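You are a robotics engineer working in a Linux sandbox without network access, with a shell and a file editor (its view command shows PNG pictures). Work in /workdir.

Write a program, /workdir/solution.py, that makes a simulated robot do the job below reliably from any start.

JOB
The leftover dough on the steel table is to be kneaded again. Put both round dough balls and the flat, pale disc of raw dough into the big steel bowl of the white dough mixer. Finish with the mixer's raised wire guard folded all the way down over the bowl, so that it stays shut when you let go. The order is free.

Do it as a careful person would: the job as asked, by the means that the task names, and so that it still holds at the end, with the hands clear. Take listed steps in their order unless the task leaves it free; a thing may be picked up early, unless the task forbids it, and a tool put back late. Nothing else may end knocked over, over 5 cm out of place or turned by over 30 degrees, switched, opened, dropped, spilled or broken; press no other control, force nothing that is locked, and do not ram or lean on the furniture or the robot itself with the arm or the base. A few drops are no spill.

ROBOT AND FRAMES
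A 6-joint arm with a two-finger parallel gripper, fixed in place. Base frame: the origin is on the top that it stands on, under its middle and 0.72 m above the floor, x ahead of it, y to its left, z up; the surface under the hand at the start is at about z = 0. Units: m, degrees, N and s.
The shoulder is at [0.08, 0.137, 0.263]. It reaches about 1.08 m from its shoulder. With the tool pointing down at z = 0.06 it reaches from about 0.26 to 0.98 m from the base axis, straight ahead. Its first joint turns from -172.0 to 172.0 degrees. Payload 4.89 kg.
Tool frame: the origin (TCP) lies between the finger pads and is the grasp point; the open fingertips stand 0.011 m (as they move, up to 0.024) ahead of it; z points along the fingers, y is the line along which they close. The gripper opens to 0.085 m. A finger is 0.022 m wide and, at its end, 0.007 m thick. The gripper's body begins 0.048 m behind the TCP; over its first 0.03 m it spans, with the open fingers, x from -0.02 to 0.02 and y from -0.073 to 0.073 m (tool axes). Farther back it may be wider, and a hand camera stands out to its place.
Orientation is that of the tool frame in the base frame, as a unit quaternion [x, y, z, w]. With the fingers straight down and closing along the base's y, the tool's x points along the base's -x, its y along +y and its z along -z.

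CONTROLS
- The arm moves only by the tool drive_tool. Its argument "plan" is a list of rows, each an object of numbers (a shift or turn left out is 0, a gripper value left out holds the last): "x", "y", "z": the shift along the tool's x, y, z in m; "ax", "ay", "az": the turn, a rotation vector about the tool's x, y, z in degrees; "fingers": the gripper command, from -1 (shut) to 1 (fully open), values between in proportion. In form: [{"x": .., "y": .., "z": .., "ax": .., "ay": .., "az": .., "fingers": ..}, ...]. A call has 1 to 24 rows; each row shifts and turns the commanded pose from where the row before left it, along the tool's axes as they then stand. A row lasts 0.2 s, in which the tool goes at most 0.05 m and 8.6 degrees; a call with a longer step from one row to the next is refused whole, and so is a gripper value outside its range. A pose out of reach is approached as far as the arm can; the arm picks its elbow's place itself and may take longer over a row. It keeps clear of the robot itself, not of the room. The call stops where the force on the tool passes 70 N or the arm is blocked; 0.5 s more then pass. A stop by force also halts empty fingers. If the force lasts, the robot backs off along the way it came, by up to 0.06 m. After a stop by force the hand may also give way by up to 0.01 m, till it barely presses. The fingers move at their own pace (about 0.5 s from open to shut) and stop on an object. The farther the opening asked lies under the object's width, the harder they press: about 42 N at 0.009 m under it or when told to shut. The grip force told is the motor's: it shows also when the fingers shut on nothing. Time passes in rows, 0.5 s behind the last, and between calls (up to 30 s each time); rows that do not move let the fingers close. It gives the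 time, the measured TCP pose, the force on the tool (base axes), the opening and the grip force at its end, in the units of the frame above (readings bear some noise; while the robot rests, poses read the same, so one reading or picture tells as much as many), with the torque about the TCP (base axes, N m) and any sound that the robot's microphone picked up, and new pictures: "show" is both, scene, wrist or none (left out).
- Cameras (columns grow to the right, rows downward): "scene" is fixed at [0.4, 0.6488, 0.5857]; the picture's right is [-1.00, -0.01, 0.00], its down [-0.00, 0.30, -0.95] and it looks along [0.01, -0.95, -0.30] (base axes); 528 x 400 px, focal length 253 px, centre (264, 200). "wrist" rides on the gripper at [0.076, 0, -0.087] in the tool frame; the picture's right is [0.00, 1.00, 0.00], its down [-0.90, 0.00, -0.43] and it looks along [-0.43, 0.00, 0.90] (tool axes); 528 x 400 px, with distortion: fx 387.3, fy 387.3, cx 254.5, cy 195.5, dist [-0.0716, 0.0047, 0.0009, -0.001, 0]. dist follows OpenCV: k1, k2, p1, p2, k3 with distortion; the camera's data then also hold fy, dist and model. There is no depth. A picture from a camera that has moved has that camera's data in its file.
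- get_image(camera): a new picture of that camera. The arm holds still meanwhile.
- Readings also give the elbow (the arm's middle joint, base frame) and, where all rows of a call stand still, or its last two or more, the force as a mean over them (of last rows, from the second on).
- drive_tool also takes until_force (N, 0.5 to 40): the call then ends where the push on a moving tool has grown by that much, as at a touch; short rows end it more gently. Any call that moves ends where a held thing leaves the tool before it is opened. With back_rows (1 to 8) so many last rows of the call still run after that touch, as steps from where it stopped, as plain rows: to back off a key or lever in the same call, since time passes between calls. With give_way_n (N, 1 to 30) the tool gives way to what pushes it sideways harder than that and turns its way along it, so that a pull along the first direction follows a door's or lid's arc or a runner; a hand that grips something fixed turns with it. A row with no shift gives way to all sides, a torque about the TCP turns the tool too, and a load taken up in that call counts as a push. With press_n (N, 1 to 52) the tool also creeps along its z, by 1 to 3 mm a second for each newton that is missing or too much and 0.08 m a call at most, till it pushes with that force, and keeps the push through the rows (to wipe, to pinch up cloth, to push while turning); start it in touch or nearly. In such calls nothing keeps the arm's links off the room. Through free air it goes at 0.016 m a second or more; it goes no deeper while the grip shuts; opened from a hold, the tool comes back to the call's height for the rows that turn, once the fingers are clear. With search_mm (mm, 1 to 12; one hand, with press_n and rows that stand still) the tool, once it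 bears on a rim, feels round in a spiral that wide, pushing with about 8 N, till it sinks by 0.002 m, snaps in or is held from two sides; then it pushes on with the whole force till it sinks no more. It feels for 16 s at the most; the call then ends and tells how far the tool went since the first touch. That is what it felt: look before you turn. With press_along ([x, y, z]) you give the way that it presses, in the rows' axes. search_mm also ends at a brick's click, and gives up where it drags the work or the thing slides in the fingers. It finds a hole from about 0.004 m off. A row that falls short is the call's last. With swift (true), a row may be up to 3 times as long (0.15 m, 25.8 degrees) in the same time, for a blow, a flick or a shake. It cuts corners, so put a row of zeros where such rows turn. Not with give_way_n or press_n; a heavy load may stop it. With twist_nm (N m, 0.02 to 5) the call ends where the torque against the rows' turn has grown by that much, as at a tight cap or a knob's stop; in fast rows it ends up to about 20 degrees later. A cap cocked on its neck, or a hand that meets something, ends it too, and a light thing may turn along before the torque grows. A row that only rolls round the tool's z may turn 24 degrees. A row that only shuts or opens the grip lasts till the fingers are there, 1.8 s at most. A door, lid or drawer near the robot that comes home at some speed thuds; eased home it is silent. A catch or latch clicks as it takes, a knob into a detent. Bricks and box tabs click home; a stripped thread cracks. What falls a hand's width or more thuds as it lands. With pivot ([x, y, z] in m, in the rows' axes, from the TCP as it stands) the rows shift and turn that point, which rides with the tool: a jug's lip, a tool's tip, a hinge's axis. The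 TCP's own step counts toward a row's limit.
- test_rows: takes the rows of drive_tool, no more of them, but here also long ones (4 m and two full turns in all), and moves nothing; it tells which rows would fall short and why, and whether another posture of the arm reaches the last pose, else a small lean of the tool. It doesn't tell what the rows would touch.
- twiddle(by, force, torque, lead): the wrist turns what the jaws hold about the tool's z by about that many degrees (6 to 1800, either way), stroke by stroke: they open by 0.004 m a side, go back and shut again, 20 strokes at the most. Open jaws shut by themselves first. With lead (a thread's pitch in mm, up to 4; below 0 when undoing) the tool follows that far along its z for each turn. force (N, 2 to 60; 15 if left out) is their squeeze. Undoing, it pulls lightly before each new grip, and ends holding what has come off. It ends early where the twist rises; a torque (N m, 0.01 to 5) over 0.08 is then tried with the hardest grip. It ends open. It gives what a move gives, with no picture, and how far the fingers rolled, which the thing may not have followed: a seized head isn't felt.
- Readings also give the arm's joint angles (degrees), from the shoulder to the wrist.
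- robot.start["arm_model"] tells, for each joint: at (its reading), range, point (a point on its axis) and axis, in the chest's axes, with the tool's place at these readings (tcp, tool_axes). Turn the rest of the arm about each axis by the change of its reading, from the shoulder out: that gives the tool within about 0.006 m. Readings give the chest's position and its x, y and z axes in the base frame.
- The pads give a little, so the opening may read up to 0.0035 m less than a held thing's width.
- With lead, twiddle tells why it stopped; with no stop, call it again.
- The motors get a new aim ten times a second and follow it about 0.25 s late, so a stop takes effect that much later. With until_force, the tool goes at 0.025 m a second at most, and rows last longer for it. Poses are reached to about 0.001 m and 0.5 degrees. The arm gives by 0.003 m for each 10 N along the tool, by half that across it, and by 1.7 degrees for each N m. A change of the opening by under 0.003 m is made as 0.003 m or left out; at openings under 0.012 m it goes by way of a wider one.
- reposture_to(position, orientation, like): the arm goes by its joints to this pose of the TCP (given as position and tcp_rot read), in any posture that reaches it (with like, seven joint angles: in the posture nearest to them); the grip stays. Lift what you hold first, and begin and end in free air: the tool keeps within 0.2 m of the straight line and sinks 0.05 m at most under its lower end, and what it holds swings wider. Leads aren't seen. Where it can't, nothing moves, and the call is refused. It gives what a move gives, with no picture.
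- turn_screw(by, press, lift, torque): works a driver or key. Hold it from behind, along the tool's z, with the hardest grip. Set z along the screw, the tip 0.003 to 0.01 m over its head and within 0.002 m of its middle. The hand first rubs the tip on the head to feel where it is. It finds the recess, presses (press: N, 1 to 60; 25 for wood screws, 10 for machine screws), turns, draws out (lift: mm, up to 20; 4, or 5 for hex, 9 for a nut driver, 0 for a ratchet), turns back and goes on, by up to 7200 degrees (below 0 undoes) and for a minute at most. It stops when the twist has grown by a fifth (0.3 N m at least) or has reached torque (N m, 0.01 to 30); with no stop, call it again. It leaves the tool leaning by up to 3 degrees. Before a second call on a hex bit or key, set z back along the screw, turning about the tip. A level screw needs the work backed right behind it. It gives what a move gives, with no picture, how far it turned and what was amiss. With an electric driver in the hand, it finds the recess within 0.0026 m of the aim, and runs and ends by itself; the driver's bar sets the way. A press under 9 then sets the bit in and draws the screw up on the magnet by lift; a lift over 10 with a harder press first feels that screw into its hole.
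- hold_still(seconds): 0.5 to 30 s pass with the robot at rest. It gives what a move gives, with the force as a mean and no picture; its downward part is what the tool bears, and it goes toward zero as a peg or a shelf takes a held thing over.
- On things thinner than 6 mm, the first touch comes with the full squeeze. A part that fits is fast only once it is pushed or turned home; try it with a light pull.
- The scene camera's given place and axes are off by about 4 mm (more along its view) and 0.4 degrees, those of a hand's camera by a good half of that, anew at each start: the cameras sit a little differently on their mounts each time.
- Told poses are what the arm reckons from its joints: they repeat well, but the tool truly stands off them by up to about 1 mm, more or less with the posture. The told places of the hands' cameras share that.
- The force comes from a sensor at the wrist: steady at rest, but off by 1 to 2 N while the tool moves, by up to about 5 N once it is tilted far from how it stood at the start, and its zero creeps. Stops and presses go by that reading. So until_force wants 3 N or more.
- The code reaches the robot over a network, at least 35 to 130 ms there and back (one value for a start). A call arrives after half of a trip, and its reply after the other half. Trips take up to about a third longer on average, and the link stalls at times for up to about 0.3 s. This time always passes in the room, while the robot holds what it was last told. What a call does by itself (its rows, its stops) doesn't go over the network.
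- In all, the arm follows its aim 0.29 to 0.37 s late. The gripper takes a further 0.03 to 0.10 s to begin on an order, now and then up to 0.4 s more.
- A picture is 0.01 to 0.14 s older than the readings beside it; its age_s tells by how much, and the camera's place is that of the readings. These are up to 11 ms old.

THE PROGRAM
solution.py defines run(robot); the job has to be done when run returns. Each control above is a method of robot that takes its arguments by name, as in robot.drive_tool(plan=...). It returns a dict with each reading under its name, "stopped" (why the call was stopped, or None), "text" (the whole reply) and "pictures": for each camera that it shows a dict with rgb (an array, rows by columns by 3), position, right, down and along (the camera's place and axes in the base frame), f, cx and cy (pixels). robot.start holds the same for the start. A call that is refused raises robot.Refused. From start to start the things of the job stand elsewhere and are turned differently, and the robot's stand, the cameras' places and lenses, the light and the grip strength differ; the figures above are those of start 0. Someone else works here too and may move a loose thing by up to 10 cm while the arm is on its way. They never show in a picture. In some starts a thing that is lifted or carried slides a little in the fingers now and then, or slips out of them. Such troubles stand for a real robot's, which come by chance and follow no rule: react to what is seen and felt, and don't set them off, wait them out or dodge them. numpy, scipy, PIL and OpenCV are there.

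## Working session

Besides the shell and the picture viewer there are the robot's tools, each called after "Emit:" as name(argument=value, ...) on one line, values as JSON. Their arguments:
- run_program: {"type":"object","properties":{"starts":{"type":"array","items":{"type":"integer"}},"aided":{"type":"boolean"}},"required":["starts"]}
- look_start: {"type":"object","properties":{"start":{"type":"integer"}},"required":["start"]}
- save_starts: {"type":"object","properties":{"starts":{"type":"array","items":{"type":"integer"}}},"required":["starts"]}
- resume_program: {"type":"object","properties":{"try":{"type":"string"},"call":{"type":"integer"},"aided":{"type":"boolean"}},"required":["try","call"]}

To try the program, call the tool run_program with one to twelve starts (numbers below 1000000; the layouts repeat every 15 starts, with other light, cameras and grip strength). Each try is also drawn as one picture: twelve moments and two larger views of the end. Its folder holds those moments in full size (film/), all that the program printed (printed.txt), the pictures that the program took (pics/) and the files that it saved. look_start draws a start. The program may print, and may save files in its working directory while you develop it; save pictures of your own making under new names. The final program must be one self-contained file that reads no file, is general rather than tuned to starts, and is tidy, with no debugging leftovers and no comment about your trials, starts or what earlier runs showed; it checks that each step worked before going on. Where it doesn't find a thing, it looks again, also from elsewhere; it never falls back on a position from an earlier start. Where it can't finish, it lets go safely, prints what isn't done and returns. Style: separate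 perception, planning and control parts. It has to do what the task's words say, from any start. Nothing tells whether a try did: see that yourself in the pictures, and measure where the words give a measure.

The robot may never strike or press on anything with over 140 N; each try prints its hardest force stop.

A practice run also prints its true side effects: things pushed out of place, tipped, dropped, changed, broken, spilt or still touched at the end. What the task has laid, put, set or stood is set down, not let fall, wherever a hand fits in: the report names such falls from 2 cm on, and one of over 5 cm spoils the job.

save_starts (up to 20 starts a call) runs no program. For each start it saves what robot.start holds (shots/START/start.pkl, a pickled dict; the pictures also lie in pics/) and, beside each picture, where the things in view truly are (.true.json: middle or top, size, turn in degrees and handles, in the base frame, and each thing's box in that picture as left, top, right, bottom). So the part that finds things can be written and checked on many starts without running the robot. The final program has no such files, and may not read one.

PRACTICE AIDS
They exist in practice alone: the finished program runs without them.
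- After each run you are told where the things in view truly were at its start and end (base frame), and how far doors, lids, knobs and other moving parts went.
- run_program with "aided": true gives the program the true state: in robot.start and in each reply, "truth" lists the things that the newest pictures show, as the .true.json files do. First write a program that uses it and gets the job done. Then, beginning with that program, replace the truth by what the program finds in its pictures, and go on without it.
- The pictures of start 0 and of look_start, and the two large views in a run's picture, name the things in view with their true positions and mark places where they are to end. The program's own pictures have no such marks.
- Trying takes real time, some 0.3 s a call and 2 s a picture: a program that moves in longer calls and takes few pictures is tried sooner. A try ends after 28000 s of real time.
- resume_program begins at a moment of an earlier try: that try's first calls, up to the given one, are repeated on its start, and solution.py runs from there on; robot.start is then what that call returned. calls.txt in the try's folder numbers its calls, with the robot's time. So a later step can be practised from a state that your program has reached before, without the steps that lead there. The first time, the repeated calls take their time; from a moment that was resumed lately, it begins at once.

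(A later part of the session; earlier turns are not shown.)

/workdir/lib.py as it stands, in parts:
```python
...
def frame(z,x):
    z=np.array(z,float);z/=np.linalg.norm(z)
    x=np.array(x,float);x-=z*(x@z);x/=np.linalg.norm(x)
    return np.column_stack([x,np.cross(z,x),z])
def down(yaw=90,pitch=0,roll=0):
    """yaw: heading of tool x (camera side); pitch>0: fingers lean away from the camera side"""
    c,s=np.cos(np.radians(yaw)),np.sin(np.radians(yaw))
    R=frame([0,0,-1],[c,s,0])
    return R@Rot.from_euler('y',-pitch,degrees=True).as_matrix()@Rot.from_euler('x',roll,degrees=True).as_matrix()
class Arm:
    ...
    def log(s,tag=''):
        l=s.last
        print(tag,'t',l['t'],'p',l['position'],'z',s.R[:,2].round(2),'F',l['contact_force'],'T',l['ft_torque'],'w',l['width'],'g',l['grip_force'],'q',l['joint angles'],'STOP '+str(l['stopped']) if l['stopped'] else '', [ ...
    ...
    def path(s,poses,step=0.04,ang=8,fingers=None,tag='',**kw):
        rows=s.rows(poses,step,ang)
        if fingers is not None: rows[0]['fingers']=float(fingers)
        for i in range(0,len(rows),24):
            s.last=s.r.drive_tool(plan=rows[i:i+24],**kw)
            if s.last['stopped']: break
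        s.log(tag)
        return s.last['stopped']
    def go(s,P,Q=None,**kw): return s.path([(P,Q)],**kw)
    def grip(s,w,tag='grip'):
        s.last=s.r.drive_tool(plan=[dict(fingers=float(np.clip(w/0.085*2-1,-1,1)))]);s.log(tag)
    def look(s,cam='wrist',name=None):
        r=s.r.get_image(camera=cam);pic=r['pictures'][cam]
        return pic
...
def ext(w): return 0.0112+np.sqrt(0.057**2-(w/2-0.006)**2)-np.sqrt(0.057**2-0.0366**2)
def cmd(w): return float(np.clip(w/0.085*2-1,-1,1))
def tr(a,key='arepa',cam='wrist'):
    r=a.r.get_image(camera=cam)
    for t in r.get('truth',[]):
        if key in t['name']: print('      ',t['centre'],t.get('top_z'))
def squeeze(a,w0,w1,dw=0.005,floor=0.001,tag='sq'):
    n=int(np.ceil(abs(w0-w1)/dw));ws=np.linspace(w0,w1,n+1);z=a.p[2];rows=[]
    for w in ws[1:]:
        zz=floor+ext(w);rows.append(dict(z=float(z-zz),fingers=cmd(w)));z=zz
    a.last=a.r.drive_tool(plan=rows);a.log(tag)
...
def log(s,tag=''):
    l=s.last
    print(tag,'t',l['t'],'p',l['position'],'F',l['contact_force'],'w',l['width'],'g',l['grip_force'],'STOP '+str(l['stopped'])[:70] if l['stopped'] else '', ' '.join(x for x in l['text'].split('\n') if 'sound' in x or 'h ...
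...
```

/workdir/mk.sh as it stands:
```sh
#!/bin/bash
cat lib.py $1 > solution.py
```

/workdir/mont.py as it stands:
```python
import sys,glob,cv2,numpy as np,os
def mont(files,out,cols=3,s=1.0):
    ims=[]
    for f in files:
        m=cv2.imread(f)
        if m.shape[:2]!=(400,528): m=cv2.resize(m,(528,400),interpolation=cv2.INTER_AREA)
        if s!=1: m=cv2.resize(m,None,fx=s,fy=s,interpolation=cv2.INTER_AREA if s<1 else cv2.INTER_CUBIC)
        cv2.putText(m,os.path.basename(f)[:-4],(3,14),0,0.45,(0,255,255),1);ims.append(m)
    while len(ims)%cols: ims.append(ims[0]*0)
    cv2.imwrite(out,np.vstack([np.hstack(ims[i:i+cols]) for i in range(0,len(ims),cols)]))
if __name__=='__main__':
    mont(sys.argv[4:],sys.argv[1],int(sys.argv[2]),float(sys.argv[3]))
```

View /workdir/v/a.png

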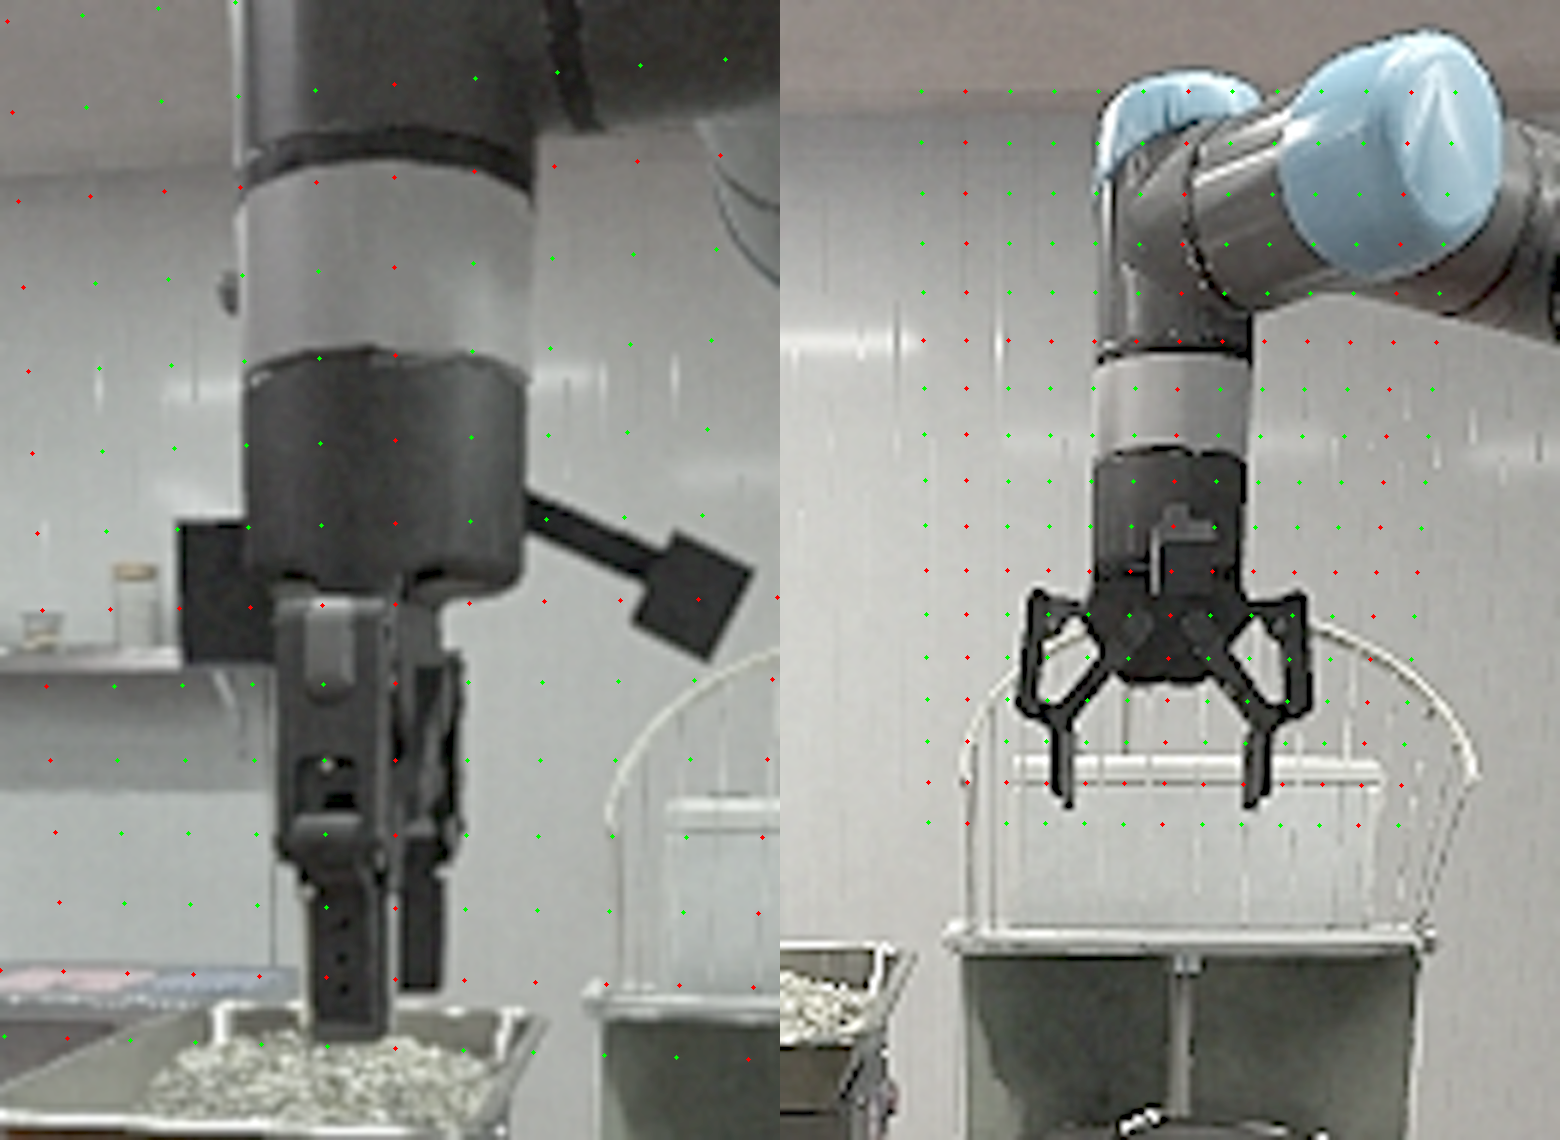

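```bash
cd /workdir; cat > e8.py <<'E'
PV=np.array([0.24,-0.777,0.409])
def arc(r,deg,dx=0): 
    t=np.radians(deg);return PV+[dx,r*np.sin(t),r*np.cos(t)]
def g(a):
    r=a.r.get_image(camera='wrist')
    print('    guard',[t['now'] for t in r['truth'] if 'guard' in t['name']],a.last['joint angles'],a.last['ft_torque'])
def ori(p): 
    p=np.radians(p);return frame([0,-np.sin(p),-np.cos(p)],[-1,0,0])
def pose(th,back=0,side=0):
    R=ori(40+40*th/135)
    up=R[:,1]*np.sign(R[2,1])
    return arc(0.283,th,0.0225)-R[:,2]*back+up*side,R
def run(robot):
    a=Arm(robot)
    a.path([([0.26,-0.35,0.60],ori(10)),([0.26,-0.60,0.72],ori(40)),pose(0.4,0.07)],step=0.05,fingers=cmd(0.03));g(a)
    a.go(*pose(0.4,0.0),step=0.01);g(a)
    for lo,hi in ((0,10),(10,30),(30,60),(60,90),(90,120)):
        a.path([pose(t) for t in np.linspace(lo,hi,1+(hi-lo)//4)[1:]]);g(a)
    a.look('scene')
    a.path([pose(t,0.012*(t-120)/15,0.006*(t-120)/15) for t in (123,126,129,131)]);g(a)
    a.path([pose(t,0.012,0.006) for t in (132,133,134,135)]);g(a)
    a.go(*pose(135,0.03,0.006),step=0.005);g(a)
    a.go(*pose(135,0.10,0.006),step=0.02);g(a)
E
./mk.sh e8.py
```

```text
(no output)
```

Emit:
run_program(starts=[0], aided=true)

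```text
start 0: the program ran to its end; ended at 24 s after 23 calls; force stops 0; side effects: none; picture: runs/009_start0/film.png
truly, at the start (base frame, m): masa ball middle [0.326, -0.402, 0.022]; masa ball middle [0.359, -0.242, 0.02]; raw arepa middle [0.17, -0.369, 0.007]; mixer guard middle [0.237, -0.752, 0.518], turned to 134.5 degrees (shut 0.0, open 134.0)
truly, at the end (base frame, m): masa ball middle [0.326, -0.402, 0.022]; masa ball middle [0.359, -0.242, 0.02]; raw arepa middle [0.17, -0.369, 0.007]; mixer guard middle [0.237, -0.717, 0.315], turned to -0.0 degrees (shut 0.0, open 134.0); head lock lever middle [0.496, -0.526, 0.227], turned to 0.0 degrees (shut 0.0, open 90.0); mixer bowl middle [0.24, -0.759, 0.083], turned to -0.0 degrees (shut 0.0, open 360.0); dough spiral middle [0.243, -0.849, 0.188], turned to 0.0 degrees (shut 0.0, open 360.0); feed tray middle [0.631, -0.447, 0.383], turned -90.0 degrees; masa clump middle [0.631, -0.68, 0.19], turned 90.0 degrees; grinder pusher middle [0.631, -0.546, 0.481], turned -90.0 degrees
truly, parts that move: mixer guard turns from 0 (shut) to 134 (open) degrees: 134.5 at the start, -0 to 134.5 on the way, -0 at the end; head lock lever turns from 0 (shut) to 90 (open) degrees: 0 at the start, 0 to 0 on the way, 0 at the end; dough spiral turns from 0 (shut) to 360 (open) degrees: 0 at the start, 0 to 0 on the way, 0 at the end; mixer bowl turns from 0 (shut) to 360 (open) degrees: 0 at the start, 0 to 0 on the way, 0 at the end; mixer bowl turns from 0 (shut) to 360 (open) degrees: 0 at the start, 0 to 0 on the way, -0 at the end
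 t 4.6 p [0.2613, -0.7296, 0.7454] F [-0.5, 0.2, 1.4] w 0.0296 g 0.1  
    guard [134.5] [-83.4, 27.8, 0.0, 26.4, 93.9, 94.2, -85.0] [0.12, -0.05, 0.06]
 t 7.1 p [0.2626, -0.7761, 0.6922] F [-0.8, -0.4, 1.8] w 0.0296 g 0.0  
    guard [134.5] [-83.8, 30.2, 0.0, 32.2, 102.6, 93.9, -85.3] [0.21, -0.09, 0.11]
 t 8.4 p [0.2624, -0.7272, 0.6868] F [-1.4, 0.3, -1.0] w 0.03 g 1.2  
    guard [122.6] [-83.1, 19.1, 0.0, 51.6, 113.7, 94.7, -84.8] [0.17, -0.05, 0.1]
 t 10.4 p [0.2624, -0.6357, 0.6543] F [-1.1, -0.1, -1.6] w 0.03 g 1.3  
    guard [103.4] [-81.7, 3.1, 0.0, 79.3, 130.9, 96.1, -84.4] [0.18, -0.03, 0.12]
 t 12.7 p [0.2625, -0.5316, 0.5506] F [-1.9, -0.3, -0.4] w 0.03 g 1.4  
    guard [73.5] [-78.6, -10.3, 0.0, 113.0, 160.0, 99.6, -84.2] [0.46, -0.09, 0.24]
 t 15.1 p [0.263, -0.4944, 0.4092] F [-1.1, -1.2, -0.3] w 0.03 g 1.2  
    guard [43.3] [-76.5, -1.2, 0.0, 135.6, 200.3, 102.4, -84.6] [0.43, 0.0, 0.18]
 t 17.4 p [0.2621, -0.5322, 0.2672] F [-3.0, -1.7, 0.7] w 0.03 g 1.5  
    guard [12.3] [-77.6, 33.7, 0.0, 135.6, 244.5, 102.0, -86.9] [0.46, -0.08, 0.37]
 t 19.3 p [0.2628, -0.5557, 0.2294] F [-2.4, -1.6, -0.1] w 0.03 g 1.2  
    guard [2.6] [-78.3, 44.2, 0.0, 130.4, 253.4, 101.5, -87.6] [0.38, -0.09, 0.42]
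 t 21.0 p [0.263, -0.5616, 0.2199] F [-2.2, 6.9, 8.8] w 0.03 g 0.1  
    guard [1.1] [-78.3, 46.5, 0.0, 128.9, 254.9, 101.7, -87.6] [0.61, -0.07, 0.38]
 t 22.6 p [0.2619, -0.554, 0.2194] F [-3.2, -5.7, 6.2] w 0.0296 g 0.1  
    guard [1.1] [-78.2, 47.0, 0.0, 129.7, 256.9, 101.8, -88.1] [0.26, -0.08, 0.46]
 t 24.3 p [0.2622, -0.4783, 0.2304] F [-3.0, -1.6, 2.2] w 0.0296 g 0.0  heard: thud
    guard [-0.0] [-75.0, 44.7, 0.0, 140.1, 264.3, 105.0, -87.5] [0.37, -0.08, 0.46]
```

```bash
cd /workdir; d=$(ls -d runs/* | tail -1); python3 mont.py v/a.png 4 0.75 $(ls $d/pics/*.png | tail -n +3)
```

```text
(no output)
```

View /workdir/v/a.png

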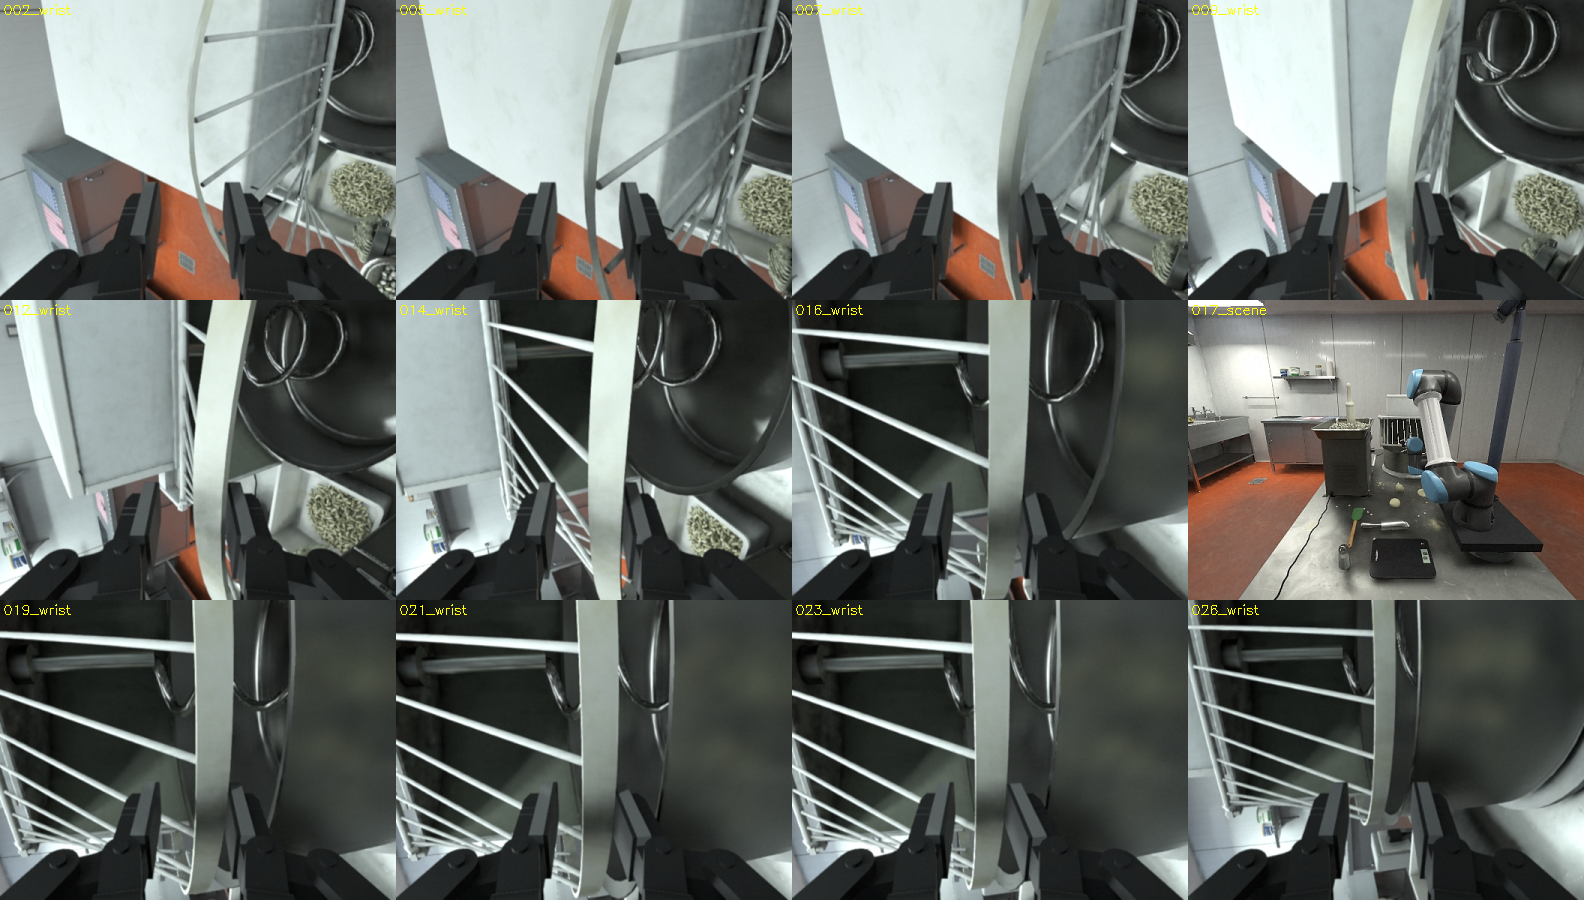

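```bash
cd /workdir; cat > e9.py <<'E'
def where(a,key='arepa'):
    r=a.r.get_image(camera='wrist')
    return [np.array(t['centre']) for t in r['truth'] if key in t['name']][0]
def run(robot):
    a=Arm(robot);v={252.7:1,255.8:2,250.6:3,212.3:4}[round(robot.start['pictures']['scene']['f'],1)]
    print('variant',v)
    R=down(90,0)
    a.go([0.24,-0.30,0.50],down(90,30),step=0.05);a.look()
    a.go([0.24,-0.35,0.60],down(90,55),step=0.05);a.look()
    a.go([0.24,-0.36,0.45],down(90,-15),step=0.05);a.look()
    a.go([0.17,-0.37,0.10],R,step=0.05)
    c=where(a);x,y=c[:2]
    Q=R@Rot.from_euler('x',6,degrees=True).as_matrix()
    s=-np.sign(Q[2,1])
    def tcp(w,xa):
        tip=Q@np.array([0,s*w/2,ext(w)])
        return np.array([xa,y,0.002])-tip
    xa=x+s*0.053
    a.go(tcp(0.085,xa)+[0,0,0.02],Q,step=0.02);a.go(tcp(0.085,xa),Q,step=0.005)
    rows=[];p=a.p
    for w in np.linspace(0.085,0.052,7)[1:]:
        P=tcp(w,xa-s*(0.085-w));d=Q.T@(P-p);p=P;rows.append(dict(x=d[0],y=d[1],z=d[2],fingers=cmd(w)))
    a.last=robot.drive_tool(plan=rows);a.log('notch')
    a.grip(0.062)
    a.go(a.p+[0,0,0.025],step=0.01)
    a.go([x-s*0.015,y,0.1],R,step=0.03,fingers=1);tr(a)
    a.go([x-s*0.016,y,0.035],R,step=0.03)
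    a.go([x-s*0.016,y,0.0127],R,step=0.005);tr(a)
    w={1:0.032,2:0.022,3:0.032,4:0.026}[v]
    squeeze(a,0.085,w);tr(a)
    if v<3:
        a.go(a.p+[0,0,0.06],step=0.01);tr(a)
        for i in range(4):
            a.last=robot.hold_still(seconds=4);a.log();tr(a)
        return
    p=a.p
    rows=a.rows([(p+[0,0,0.02],R)],step=0.01)
    rows=a.rows([(p+[0,0,0.01],R),(p+[0,0,0.03],R),([p[0],p[1]-0.08,0.26],R),([0.24,-0.68,0.27],down(90,8))],step=0.04)
    if v==3:
        rows[3]['fingers']=cmd(w-0.004);rows[8]['fingers']=cmd(w-0.008);rows[13]['fingers']=cmd(w-0.012)
    a.last=robot.drive_tool(plan=rows);a.log('carry');tr(a)
    a.go([0.24,-0.695,0.10],step=0.04);tr(a)
    a.go([0.24,-0.70,0.036+0.024+0.004],step=0.01);tr(a)
    a.grip(0.07);tr(a)
    a.path([([0.24,-0.695,0.12],None),([0.24,-0.68,0.27],None)]);tr(a)
    a.go([0.24,-0.62,0.36],down(90,0),fingers=1);tr(a)
E
./mk.sh e9.py
```

```text
(no output)
```

Emit:
run_program(starts=[0,2,3,6], aided=true)

```text
start 0: the program ran to its end; ended at 49 s after 30 calls; force stops 0; side effects: arepa is still touched; picture: runs/010_start0/film.png
truly, at the start (base frame, m): masa ball middle [0.326, -0.402, 0.022]; masa ball middle [0.359, -0.242, 0.02]; raw arepa middle [0.17, -0.369, 0.007]; mixer guard middle [0.237, -0.752, 0.518], turned to 134.5 degrees (shut 0.0, open 134.0)
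truly, at the end (base frame, m): masa ball middle [0.326, -0.402, 0.022]; masa ball middle [0.359, -0.242, 0.02]; raw arepa middle [0.155, -0.369, 0.072]; mixer guard middle [0.237, -0.752, 0.518], turned to 134.5 degrees (shut 0.0, open 134.0); mixer bowl middle [0.24, -0.759, 0.083], turned to 0.0 degrees (shut 0.0, open 360.0); flour scoop middle [0.408, -0.065, 0.021], turned 7.0 degrees; head lock lever middle [0.496, -0.526, 0.227], turned to 0.0 degrees (shut 0.0, open 90.0)
truly, parts that move: mixer guard turns from 0 (shut) to 134 (open) degrees: 134.5 at the start, 134.5 to 134.5 on the way, 134.5 at the end; head lock lever turns from 0 (shut) to 90 (open) degrees: 0 at the start, 0 to 0 on the way, 0 at the end; grinder stop button slides from 0 (shut) to 4 (open) mm: -0 at the start, -0 to -0 on the way, -0 at the end; grinder start button slides from 0 (shut) to 4 (open) mm: -0 at the start, -0 to -0 on the way, -0 at the end; mixer bowl turns from 0 (shut) to 360 (open) degrees: 0 at the start, 0 to 0 on the way, 0 at the end
variant 1
 t 3.2 p [0.2397, -0.3, 0.4995] F [0.2, -0.3, 1.1] w 0.0853 g 0.1  
 t 4.9 p [0.2407, -0.3494, 0.6011] F [-0.8, -0.5, 2.0] w 0.0853 g 0.0  
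 t 7.7 p [0.2392, -0.36, 0.4498] F [-0.7, 0.2, -0.4] w 0.0853 g 0.0  
 t 10.2 p [0.1692, -0.3701, 0.1003] F [-0.4, 0.3, 0.0] w 0.0853 g 0.0  
 t 11.9 p [0.1817, -0.369, 0.0376] F [-0.4, 0.1, 0.5] w 0.0853 g 0.0  
 t 13.6 p [0.1817, -0.3696, 0.0172] F [-0.1, 0.6, 2.2] w 0.0853 g 1.3  
notch t 15.6 p [0.1674, -0.3688, 0.026] F [1.6, -0.2, 2.2] w 0.052 g 1.6  
grip t 16.8 p [0.1667, -0.3686, 0.0251] F [0.0, -0.1, 0.6] w 0.062 g 0.2  
 t 18.2 p [0.1665, -0.3686, 0.0502] F [-0.3, -0.1, -0.4] w 0.062 g 0.1  
 t 19.4 p [0.1559, -0.3692, 0.1002] F [-0.6, 0.1, -0.6] w 0.0848 g 0.1  
       [0.161, -0.369, 0.007] 0.017
 t 20.9 p [0.1535, -0.3685, 0.0351] F [-0.3, 0.7, 0.6] w 0.0848 g 0.1  
 t 22.8 p [0.1545, -0.3695, 0.0131] F [1.2, 0.3, 3.0] w 0.0853 g 2.0  
       [0.161, -0.369, 0.007] 0.015
sq t 27.7 p [0.1544, -0.3696, 0.0238] F [-0.1, 0.5, 0.1] w 0.03 g 1.6  
       [0.155, -0.369, 0.016] 0.036
 t 29.8 p [0.1543, -0.3692, 0.0844] F [0.1, 0.6, -1.7] w 0.03 g 0.2  
       [0.155, -0.369, 0.075] 0.096
 t 34.6 p [0.1543, -0.3692, 0.0843] F [0.4, 0.4, -1.8] w 0.03 g 1.2  
       [0.155, -0.369, 0.073] 0.096
 t 39.4 p [0.1543, -0.3692, 0.0843] F [-0.3, 0.5, -1.9] w 0.03 g 0.6  
       [0.155, -0.369, 0.073] 0.096
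 t 44.1 p [0.1543, -0.3692, 0.0843] F [0.1, 0.3, -1.7] w 0.03 g 0.3  
       [0.155, -0.369, 0.072] 0.095
 t 48.9 p [0.1543, -0.3692, 0.0843] F [0.4, 0.4, -1.7] w 0.03 g 0.3  
       [0.155, -0.369, 0.072] 0.095

start 2: the program ran to its end; ended at 47 s after 30 calls; force stops 0; side effects: arepa is still touched; picture: runs/010_start2/film.png
truly, at the start (base frame, m): masa ball middle [0.326, -0.402, 0.022]; masa ball middle [0.359, -0.242, 0.02]; raw arepa middle [0.17, -0.369, 0.007]; mixer guard middle [0.237, -0.752, 0.518], turned to 134.5 degrees (shut 0.0, open 134.0)
truly, at the end (base frame, m): masa ball middle [0.326, -0.402, 0.022]; masa ball middle [0.359, -0.242, 0.02]; raw arepa middle [0.155, -0.37, 0.075]; mixer guard middle [0.237, -0.752, 0.518], turned to 134.5 degrees (shut 0.0, open 134.0); flour scoop middle [0.36, -0.111, 0.021], turned 7.0 degrees; kitchen scale tare button middle [0.214, -0.001, 0.019], slid to -0.0 (shut 0.0, open 0.002); mixer bowl middle [0.24, -0.759, 0.083], turned to 0.0 degrees (shut 0.0, open 360.0); head lock lever middle [0.496, -0.526, 0.227], turned to 0.0 degrees (shut 0.0, open 90.0); silicone spatula middle [0.5, -0.126, 0.007], turned -90.0 degrees
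truly, parts that move: mixer guard turns from 0 (shut) to 134 (open) degrees: 134.5 at the start, 134.5 to 134.5 on the way, 134.5 at the end; head lock lever turns from 0 (shut) to 90 (open) degrees: 0 at the start, 0 to 0 on the way, 0 at the end; grinder stop button slides from 0 (shut) to 4 (open) mm: -0 at the start, -0 to -0 on the way, -0 at the end; grinder start button slides from 0 (shut) to 4 (open) mm: -0 at the start, -0 to -0 on the way, -0 at the end; kitchen scale tare button slides from 0 (shut) to 2 (open) mm: -0 at the start, -0 to -0 on the way, -0 at the end; mixer bowl turns from 0 (shut) to 360 (open) degrees: 0 at the start, 0 to 0 on the way, 0 at the end
variant 2
 t 3.1 p [0.2397, -0.2998, 0.5002] F [-1.0, 1.1, 1.6] w 0.0851 g 0.0  
 t 4.6 p [0.2402, -0.3495, 0.6005] F [-1.3, 1.0, 3.8] w 0.0851 g 0.0  
 t 7.2 p [0.2404, -0.3604, 0.4503] F [0.2, 0.0, 0.0] w 0.0851 g 0.0  
 t 9.6 p [0.168, -0.3706, 0.1007] F [0.0, 0.5, -0.3] w 0.0851 g 0.1  
 t 11.2 p [0.1819, -0.3692, 0.0365] F [0.2, 0.9, 1.2] w 0.0851 g 0.1  
 t 12.8 p [0.1817, -0.3694, 0.0186] F [0.0, 1.1, 1.8] w 0.0851 g 0.6  
notch t 14.7 p [0.1669, -0.3687, 0.0256] F [2.3, 0.5, 2.8] w 0.0512 g 2.4  
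grip t 15.8 p [0.1671, -0.3686, 0.0246] F [-0.3, 1.0, 0.8] w 0.0624 g 0.1  
 t 17.1 p [0.1672, -0.3683, 0.0498] F [0.0, 0.8, 0.0] w 0.0624 g 0.1  
 t 18.2 p [0.1536, -0.369, 0.0997] F [-0.1, 0.5, -0.2] w 0.0851 g 0.0  
       [0.161, -0.369, 0.007] 0.016
 t 19.5 p [0.1546, -0.3688, 0.0349] F [0.6, 0.9, 0.6] w 0.0851 g 0.0  
 t 21.2 p [0.155, -0.3687, 0.0138] F [1.2, 1.4, 2.4] w 0.0851 g 0.4  
       [0.161, -0.369, 0.007] 0.016
sq t 26.5 p [0.154, -0.3687, 0.0246] F [-0.1, 0.6, -0.6] w 0.0227 g 1.8  
       [0.155, -0.37, 0.018] 0.041
 t 28.5 p [0.154, -0.369, 0.0848] F [-0.1, 0.6, -1.9] w 0.0227 g 1.6  
       [0.155, -0.37, 0.077] 0.102
 t 33.1 p [0.154, -0.3689, 0.0846] F [0.1, 0.7, -1.6] w 0.0224 g 1.5  
       [0.155, -0.37, 0.076] 0.101
 t 37.8 p [0.154, -0.3689, 0.0846] F [0.3, 1.2, -2.1] w 0.0224 g 1.1  
       [0.155, -0.37, 0.075] 0.101
 t 42.4 p [0.154, -0.3689, 0.0846] F [0.0, 0.8, -1.4] w 0.0224 g 1.0  
       [0.155, -0.37, 0.075] 0.101
 t 47.1 p [0.154, -0.3689, 0.0846] F [-0.4, 0.9, -1.7] w 0.0224 g 1.3  
       [0.155, -0.37, 0.075] 0.101

start 3: the program ran to its end; ended at 37 s after 32 calls; force stops 0; side effects: none; picture: runs/010_start3/film.png
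truly, at the start (base frame, m): masa ball middle [0.326, -0.402, 0.022]; masa ball middle [0.359, -0.242, 0.02]; raw arepa middle [0.17, -0.369, 0.007]; mixer guard middle [0.237, -0.752, 0.518], turned to 134.5 degrees (shut 0.0, open 134.0)
truly, at the end (base frame, m): masa ball middle [0.326, -0.402, 0.022]; mixer bowl top [0.24, -0.759, 0.036], turned -90.0 degrees; masa ball middle [0.359, -0.242, 0.02]; raw arepa middle [0.239, -0.704, 0.049]; mixer guard middle [0.237, -0.752, 0.518], turned to 134.5 degrees (shut 0.0, open 134.0); dough spiral middle [0.243, -0.849, 0.188], turned to 0.0 degrees (shut 0.0, open 360.0); head lock lever middle [0.496, -0.526, 0.227], turned to 0.0 degrees (shut 0.0, open 90.0); mixer bowl middle [0.24, -0.759, 0.083], turned to 0.0 degrees (shut 0.0, open 360.0); grinder pusher middle [0.631, -0.546, 0.481], turned -90.0 degrees; feed tray middle [0.631, -0.447, 0.383], turned -90.0 degrees
truly, parts that move: mixer guard turns from 0 (shut) to 134 (open) degrees: 134.5 at the start, 134.5 to 134.5 on the way, 134.5 at the end; head lock lever turns from 0 (shut) to 90 (open) degrees: 0 at the start, 0 to 0 on the way, 0 at the end; grinder stop button slides from 0 (shut) to 4 (open) mm: -0 at the start, -0 to -0 on the way, -0 at the end; grinder start button slides from 0 (shut) to 4 (open) mm: -0 at the start, -0 to -0 on the way, -0 at the end; mixer bowl turns from 0 (shut) to 360 (open) degrees: 0 at the start, 0 to 0 on the way, 0 at the end; dough spiral turns from 0 (shut) to 360 (open) degrees: 0 at the start, 0 to 0 on the way, 0 at the end; mixer bowl turns from 0 (shut) to 360 (open) degrees: 0 at the start, 0 to 0 on the way, 0 at the end
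variant 3
 t 3.3 p [0.24, -0.3, 0.5007] F [1.0, -0.2, -0.7] w 0.0851 g 0.1  
 t 4.9 p [0.2398, -0.3497, 0.5999] F [2.2, 0.7, -3.6] w 0.0851 g 0.2  
 t 7.5 p [0.2404, -0.36, 0.4501] F [-0.7, 0.1, 1.2] w 0.0851 g 0.1  
 t 9.8 p [0.1691, -0.371, 0.1] F [0.4, 0.0, 0.9] w 0.0851 g 0.0  
 t 11.4 p [0.1817, -0.3692, 0.0377] F [-0.4, -0.8, 0.1] w 0.0851 g 0.0  
 t 13.1 p [0.1828, -0.369, 0.0183] F [-1.0, -0.2, 1.6] w 0.0851 g 0.8  
notch t 15.1 p [0.1668, -0.369, 0.0249] F [2.0, -0.9, 2.4] w 0.0525 g 2.1  
grip t 16.2 p [0.1659, -0.3688, 0.025] F [0.6, -0.9, 0.2] w 0.0624 g 0.4  
 t 17.5 p [0.1658, -0.3689, 0.0498] F [-0.2, -0.4, 0.0] w 0.0624 g 0.1  
 t 18.6 p [0.155, -0.3687, 0.1002] F [0.0, -0.6, 0.1] w 0.0851 g 0.0  
       [0.16, -0.37, 0.007] 0.016
 t 20.0 p [0.1543, -0.3692, 0.0353] F [-0.3, -0.3, 1.2] w 0.0851 g 0.1  
 t 21.7 p [0.154, -0.3696, 0.0132] F [0.9, -0.1, 3.2] w 0.0851 g 0.0  
       [0.16, -0.37, 0.007] 0.015
sq t 25.2 p [0.1537, -0.3688, 0.0239] F [0.6, -0.7, 1.7] w 0.032 g 1.8  
       [0.154, -0.369, 0.017] 0.036
carry t 29.0 p [0.241, -0.6803, 0.2693] F [0.6, -0.6, -1.4] w 0.0208 g 3.6  
       [0.242, -0.682, 0.26] 0.284
 t 30.8 p [0.2404, -0.6955, 0.1004] F [-0.1, -0.8, -1.0] w 0.0208 g 2.7  
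       [0.241, -0.698, 0.09] 0.116
 t 32.3 p [0.2395, -0.6999, 0.0637] F [-0.3, -0.8, 0.2] w 0.0208 g 2.6  
       [0.24, -0.702, 0.053] 0.079
grip t 33.7 p [0.2398, -0.6999, 0.0639] F [-0.2, -0.6, 0.8] w 0.0704 g 0.0  
       [0.239, -0.704, 0.05] 0.074
 t 35.7 p [0.2396, -0.6798, 0.2702] F [0.2, -0.8, 0.1] w 0.0704 g 0.0  
       [0.239, -0.704, 0.049] 0.073
 t 37.1 p [0.2398, -0.6196, 0.3602] F [-0.1, -0.8, 0.2] w 0.0851 g 0.1  
       [0.239, -0.704, 0.049] 0.073

start 6: the program ran to its end; ended at 40 s after 32 calls; force stops 0; side effects: none; picture: runs/010_start6/film.png
truly, at the start (base frame, m): masa ball middle [0.326, -0.402, 0.022]; masa ball middle [0.359, -0.242, 0.02]; raw arepa middle [0.17, -0.369, 0.007]; mixer guard middle [0.237, -0.752, 0.518], turned to 134.5 degrees (shut 0.0, open 134.0)
truly, at the end (base frame, m): masa ball middle [0.326, -0.402, 0.022]; mixer bowl top [0.24, -0.759, 0.036], turned -90.0 degrees; masa ball middle [0.359, -0.242, 0.02]; raw arepa middle [0.297, -0.636, 0.05]; mixer guard middle [0.237, -0.752, 0.518], turned to 134.5 degrees (shut 0.0, open 134.0); dough spiral middle [0.243, -0.849, 0.188], turned to 0.0 degrees (shut 0.0, open 360.0); head lock lever middle [0.496, -0.526, 0.227], turned to 0.0 degrees (shut 0.0, open 90.0); mixer bowl middle [0.24, -0.759, 0.083], turned to 0.0 degrees (shut 0.0, open 360.0); grinder pusher middle [0.631, -0.546, 0.481], turned -90.0 degrees; feed tray middle [0.631, -0.447, 0.383], turned -90.0 degrees
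truly, parts that move: mixer guard turns from 0 (shut) to 134 (open) degrees: 134.5 at the start, 134.5 to 134.5 on the way, 134.5 at the end; head lock lever turns from 0 (shut) to 90 (open) degrees: 0 at the start, 0 to 0 on the way, 0 at the end; grinder stop button slides from 0 (shut) to 4 (open) mm: -0 at the start, -0 to -0 on the way, -0 at the end; grinder start button slides from 0 (shut) to 4 (open) mm: -0 at the start, -0 to -0 on the way, -0 at the end; mixer bowl turns from 0 (shut) to 360 (open) degrees: 0 at the start, 0 to 0 on the way, 0 at the end; dough spiral turns from 0 (shut) to 360 (open) degrees: 0 at the start, 0 to 0 on the way, 0 at the end; mixer bowl turns from 0 (shut) to 360 (open) degrees: 0 at the start, 0 to 0 on the way, 0 at the end
variant 4
 t 3.1 p [0.2398, -0.2994, 0.4997] F [0.6, 1.4, -0.3] w 0.0852 g 0.1  
 t 4.9 p [0.24, -0.35, 0.6006] F [0.0, 1.6, 0.0] w 0.0852 g 0.1  
 t 7.6 p [0.2403, -0.3598, 0.4503] F [0.0, -0.6, 0.3] w 0.0852 g 0.0  
 t 10.1 p [0.1709, -0.3703, 0.1007] F [0.3, -0.1, 0.1] w 0.0852 g 0.1  
 t 11.8 p [0.1819, -0.3694, 0.0367] F [-0.5, 0.2, 0.3] w 0.0852 g 0.2  
 t 13.4 p [0.1819, -0.3698, 0.0183] F [-0.5, 0.2, 1.0] w 0.0852 g 0.5  
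notch t 15.4 p [0.1669, -0.3686, 0.0255] F [0.5, 0.1, 1.8] w 0.0504 g 2.0  
grip t 16.6 p [0.1661, -0.3682, 0.0246] F [0.3, 0.2, -0.3] w 0.0624 g 0.5  
 t 17.9 p [0.1659, -0.3681, 0.0494] F [-0.3, -0.1, -0.8] w 0.0624 g 0.1  
 t 19.1 p [0.1561, -0.3693, 0.1009] F [-0.1, -0.3, -0.6] w 0.0852 g 0.1  
       [0.161, -0.37, 0.007] 0.018
 t 20.6 p [0.153, -0.3688, 0.0343] F [-0.4, 0.0, -0.1] w 0.0852 g 0.0  
 t 22.4 p [0.1546, -0.3693, 0.0138] F [0.7, 0.1, 3.0] w 0.0852 g 0.3  
       [0.161, -0.37, 0.007] 0.018
sq t 27.0 p [0.1544, -0.3695, 0.0248] F [1.1, -0.3, 1.4] w 0.0248 g 3.5  
       [0.156, -0.37, 0.018] 0.039
carry t 30.9 p [0.2402, -0.6801, 0.2687] F [-0.1, 0.5, -1.2] w 0.024 g 1.2  
       [0.241, -0.682, 0.26] 0.283
 t 32.8 p [0.2398, -0.6949, 0.1004] F [-0.2, 0.3, -1.0] w 0.024 g 1.2  
       [0.24, -0.697, 0.091] 0.115
 t 34.5 p [0.24, -0.7, 0.0639] F [0.5, 0.6, -0.6] w 0.024 g 1.0  
       [0.241, -0.702, 0.054] 0.079
grip t 35.8 p [0.24, -0.7, 0.0637] F [-0.1, 0.3, 0.0] w 0.0704 g 0.1  
       [0.249, -0.703, 0.049] 0.071
 t 38.0 p [0.2396, -0.6798, 0.27] F [0.2, 0.4, -0.5] w 0.0708 g 0.1  
       [0.298, -0.637, 0.051] 0.078
 t 39.5 p [0.2402, -0.6202, 0.3602] F [-0.3, 0.3, -0.1] w 0.0852 g 0.0  
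       [0.297, -0.636, 0.05] 0.076
```

```bash
cd /workdir; F=""; for d in $(ls -d runs/* | tail -4); do F="$F $(ls $d/pics/*wrist.png | sed -n 6p) $(ls $d/pics/*wrist.png | tail -n 6|head -n 1) $(ls $d/pics/*wrist.png | tail -n 4)"; done; python3 mont.py v/a.png 6 0.5 $F
```

```text
(no output)
```

View /workdir/v/a.png

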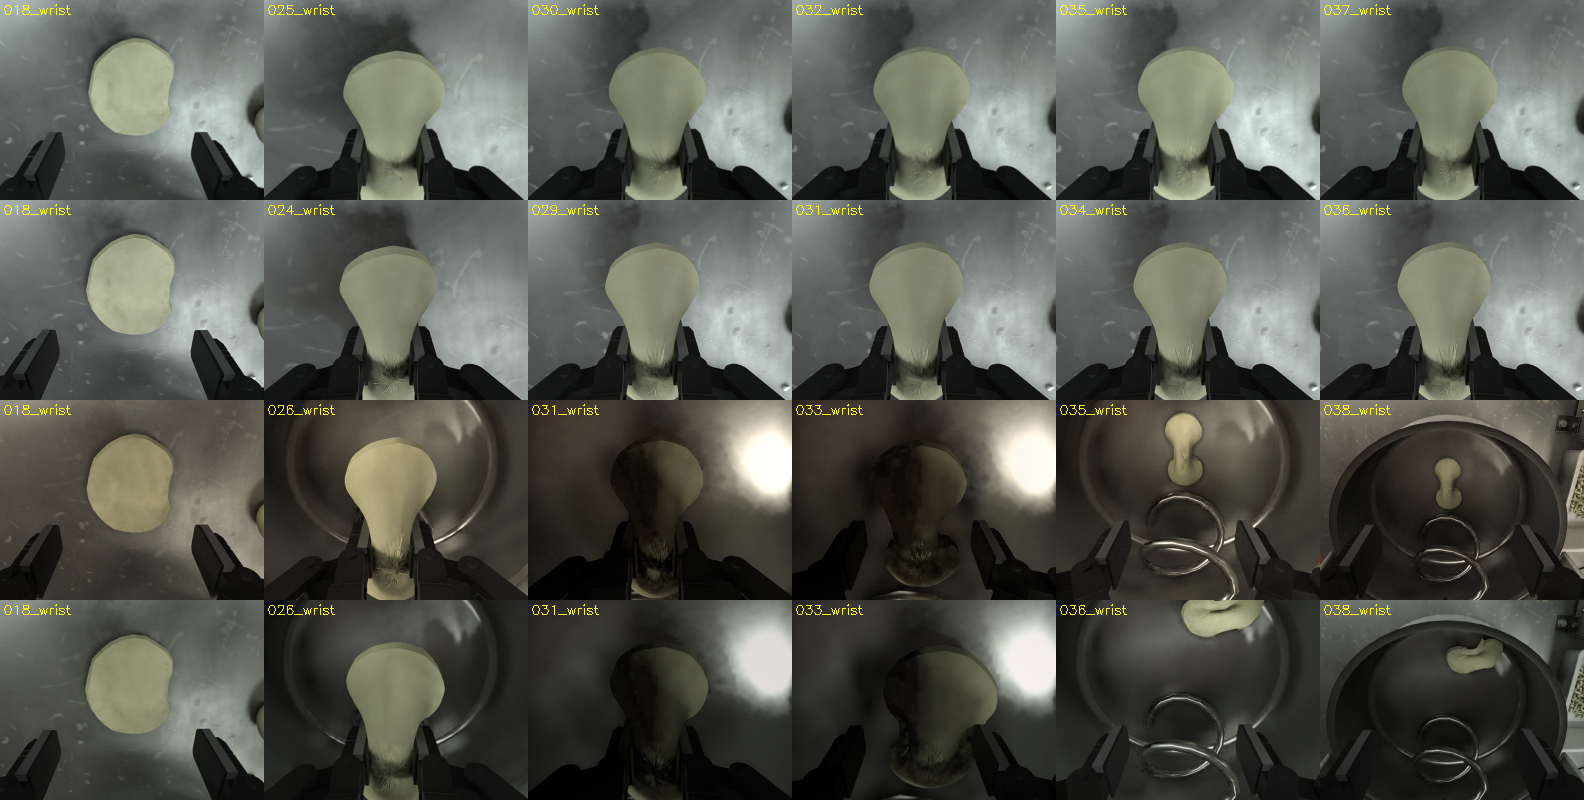

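```bash
cd /workdir; python3 - <<'E'
import cv2,numpy as np
def g(f):
    m=cv2.imread(f);return (255*(m/255.)**0.45).astype(np.uint8)
r=[np.hstack([g(f'runs/010_start{s}/pics/{n}_wrist.png') for n in ns]) for s,ns in ((3,('031','033','035')),(6,('031','033','036')))]
cv2.imwrite('v/a.png',np.vstack(r))
E
```

```text
(no output)
```

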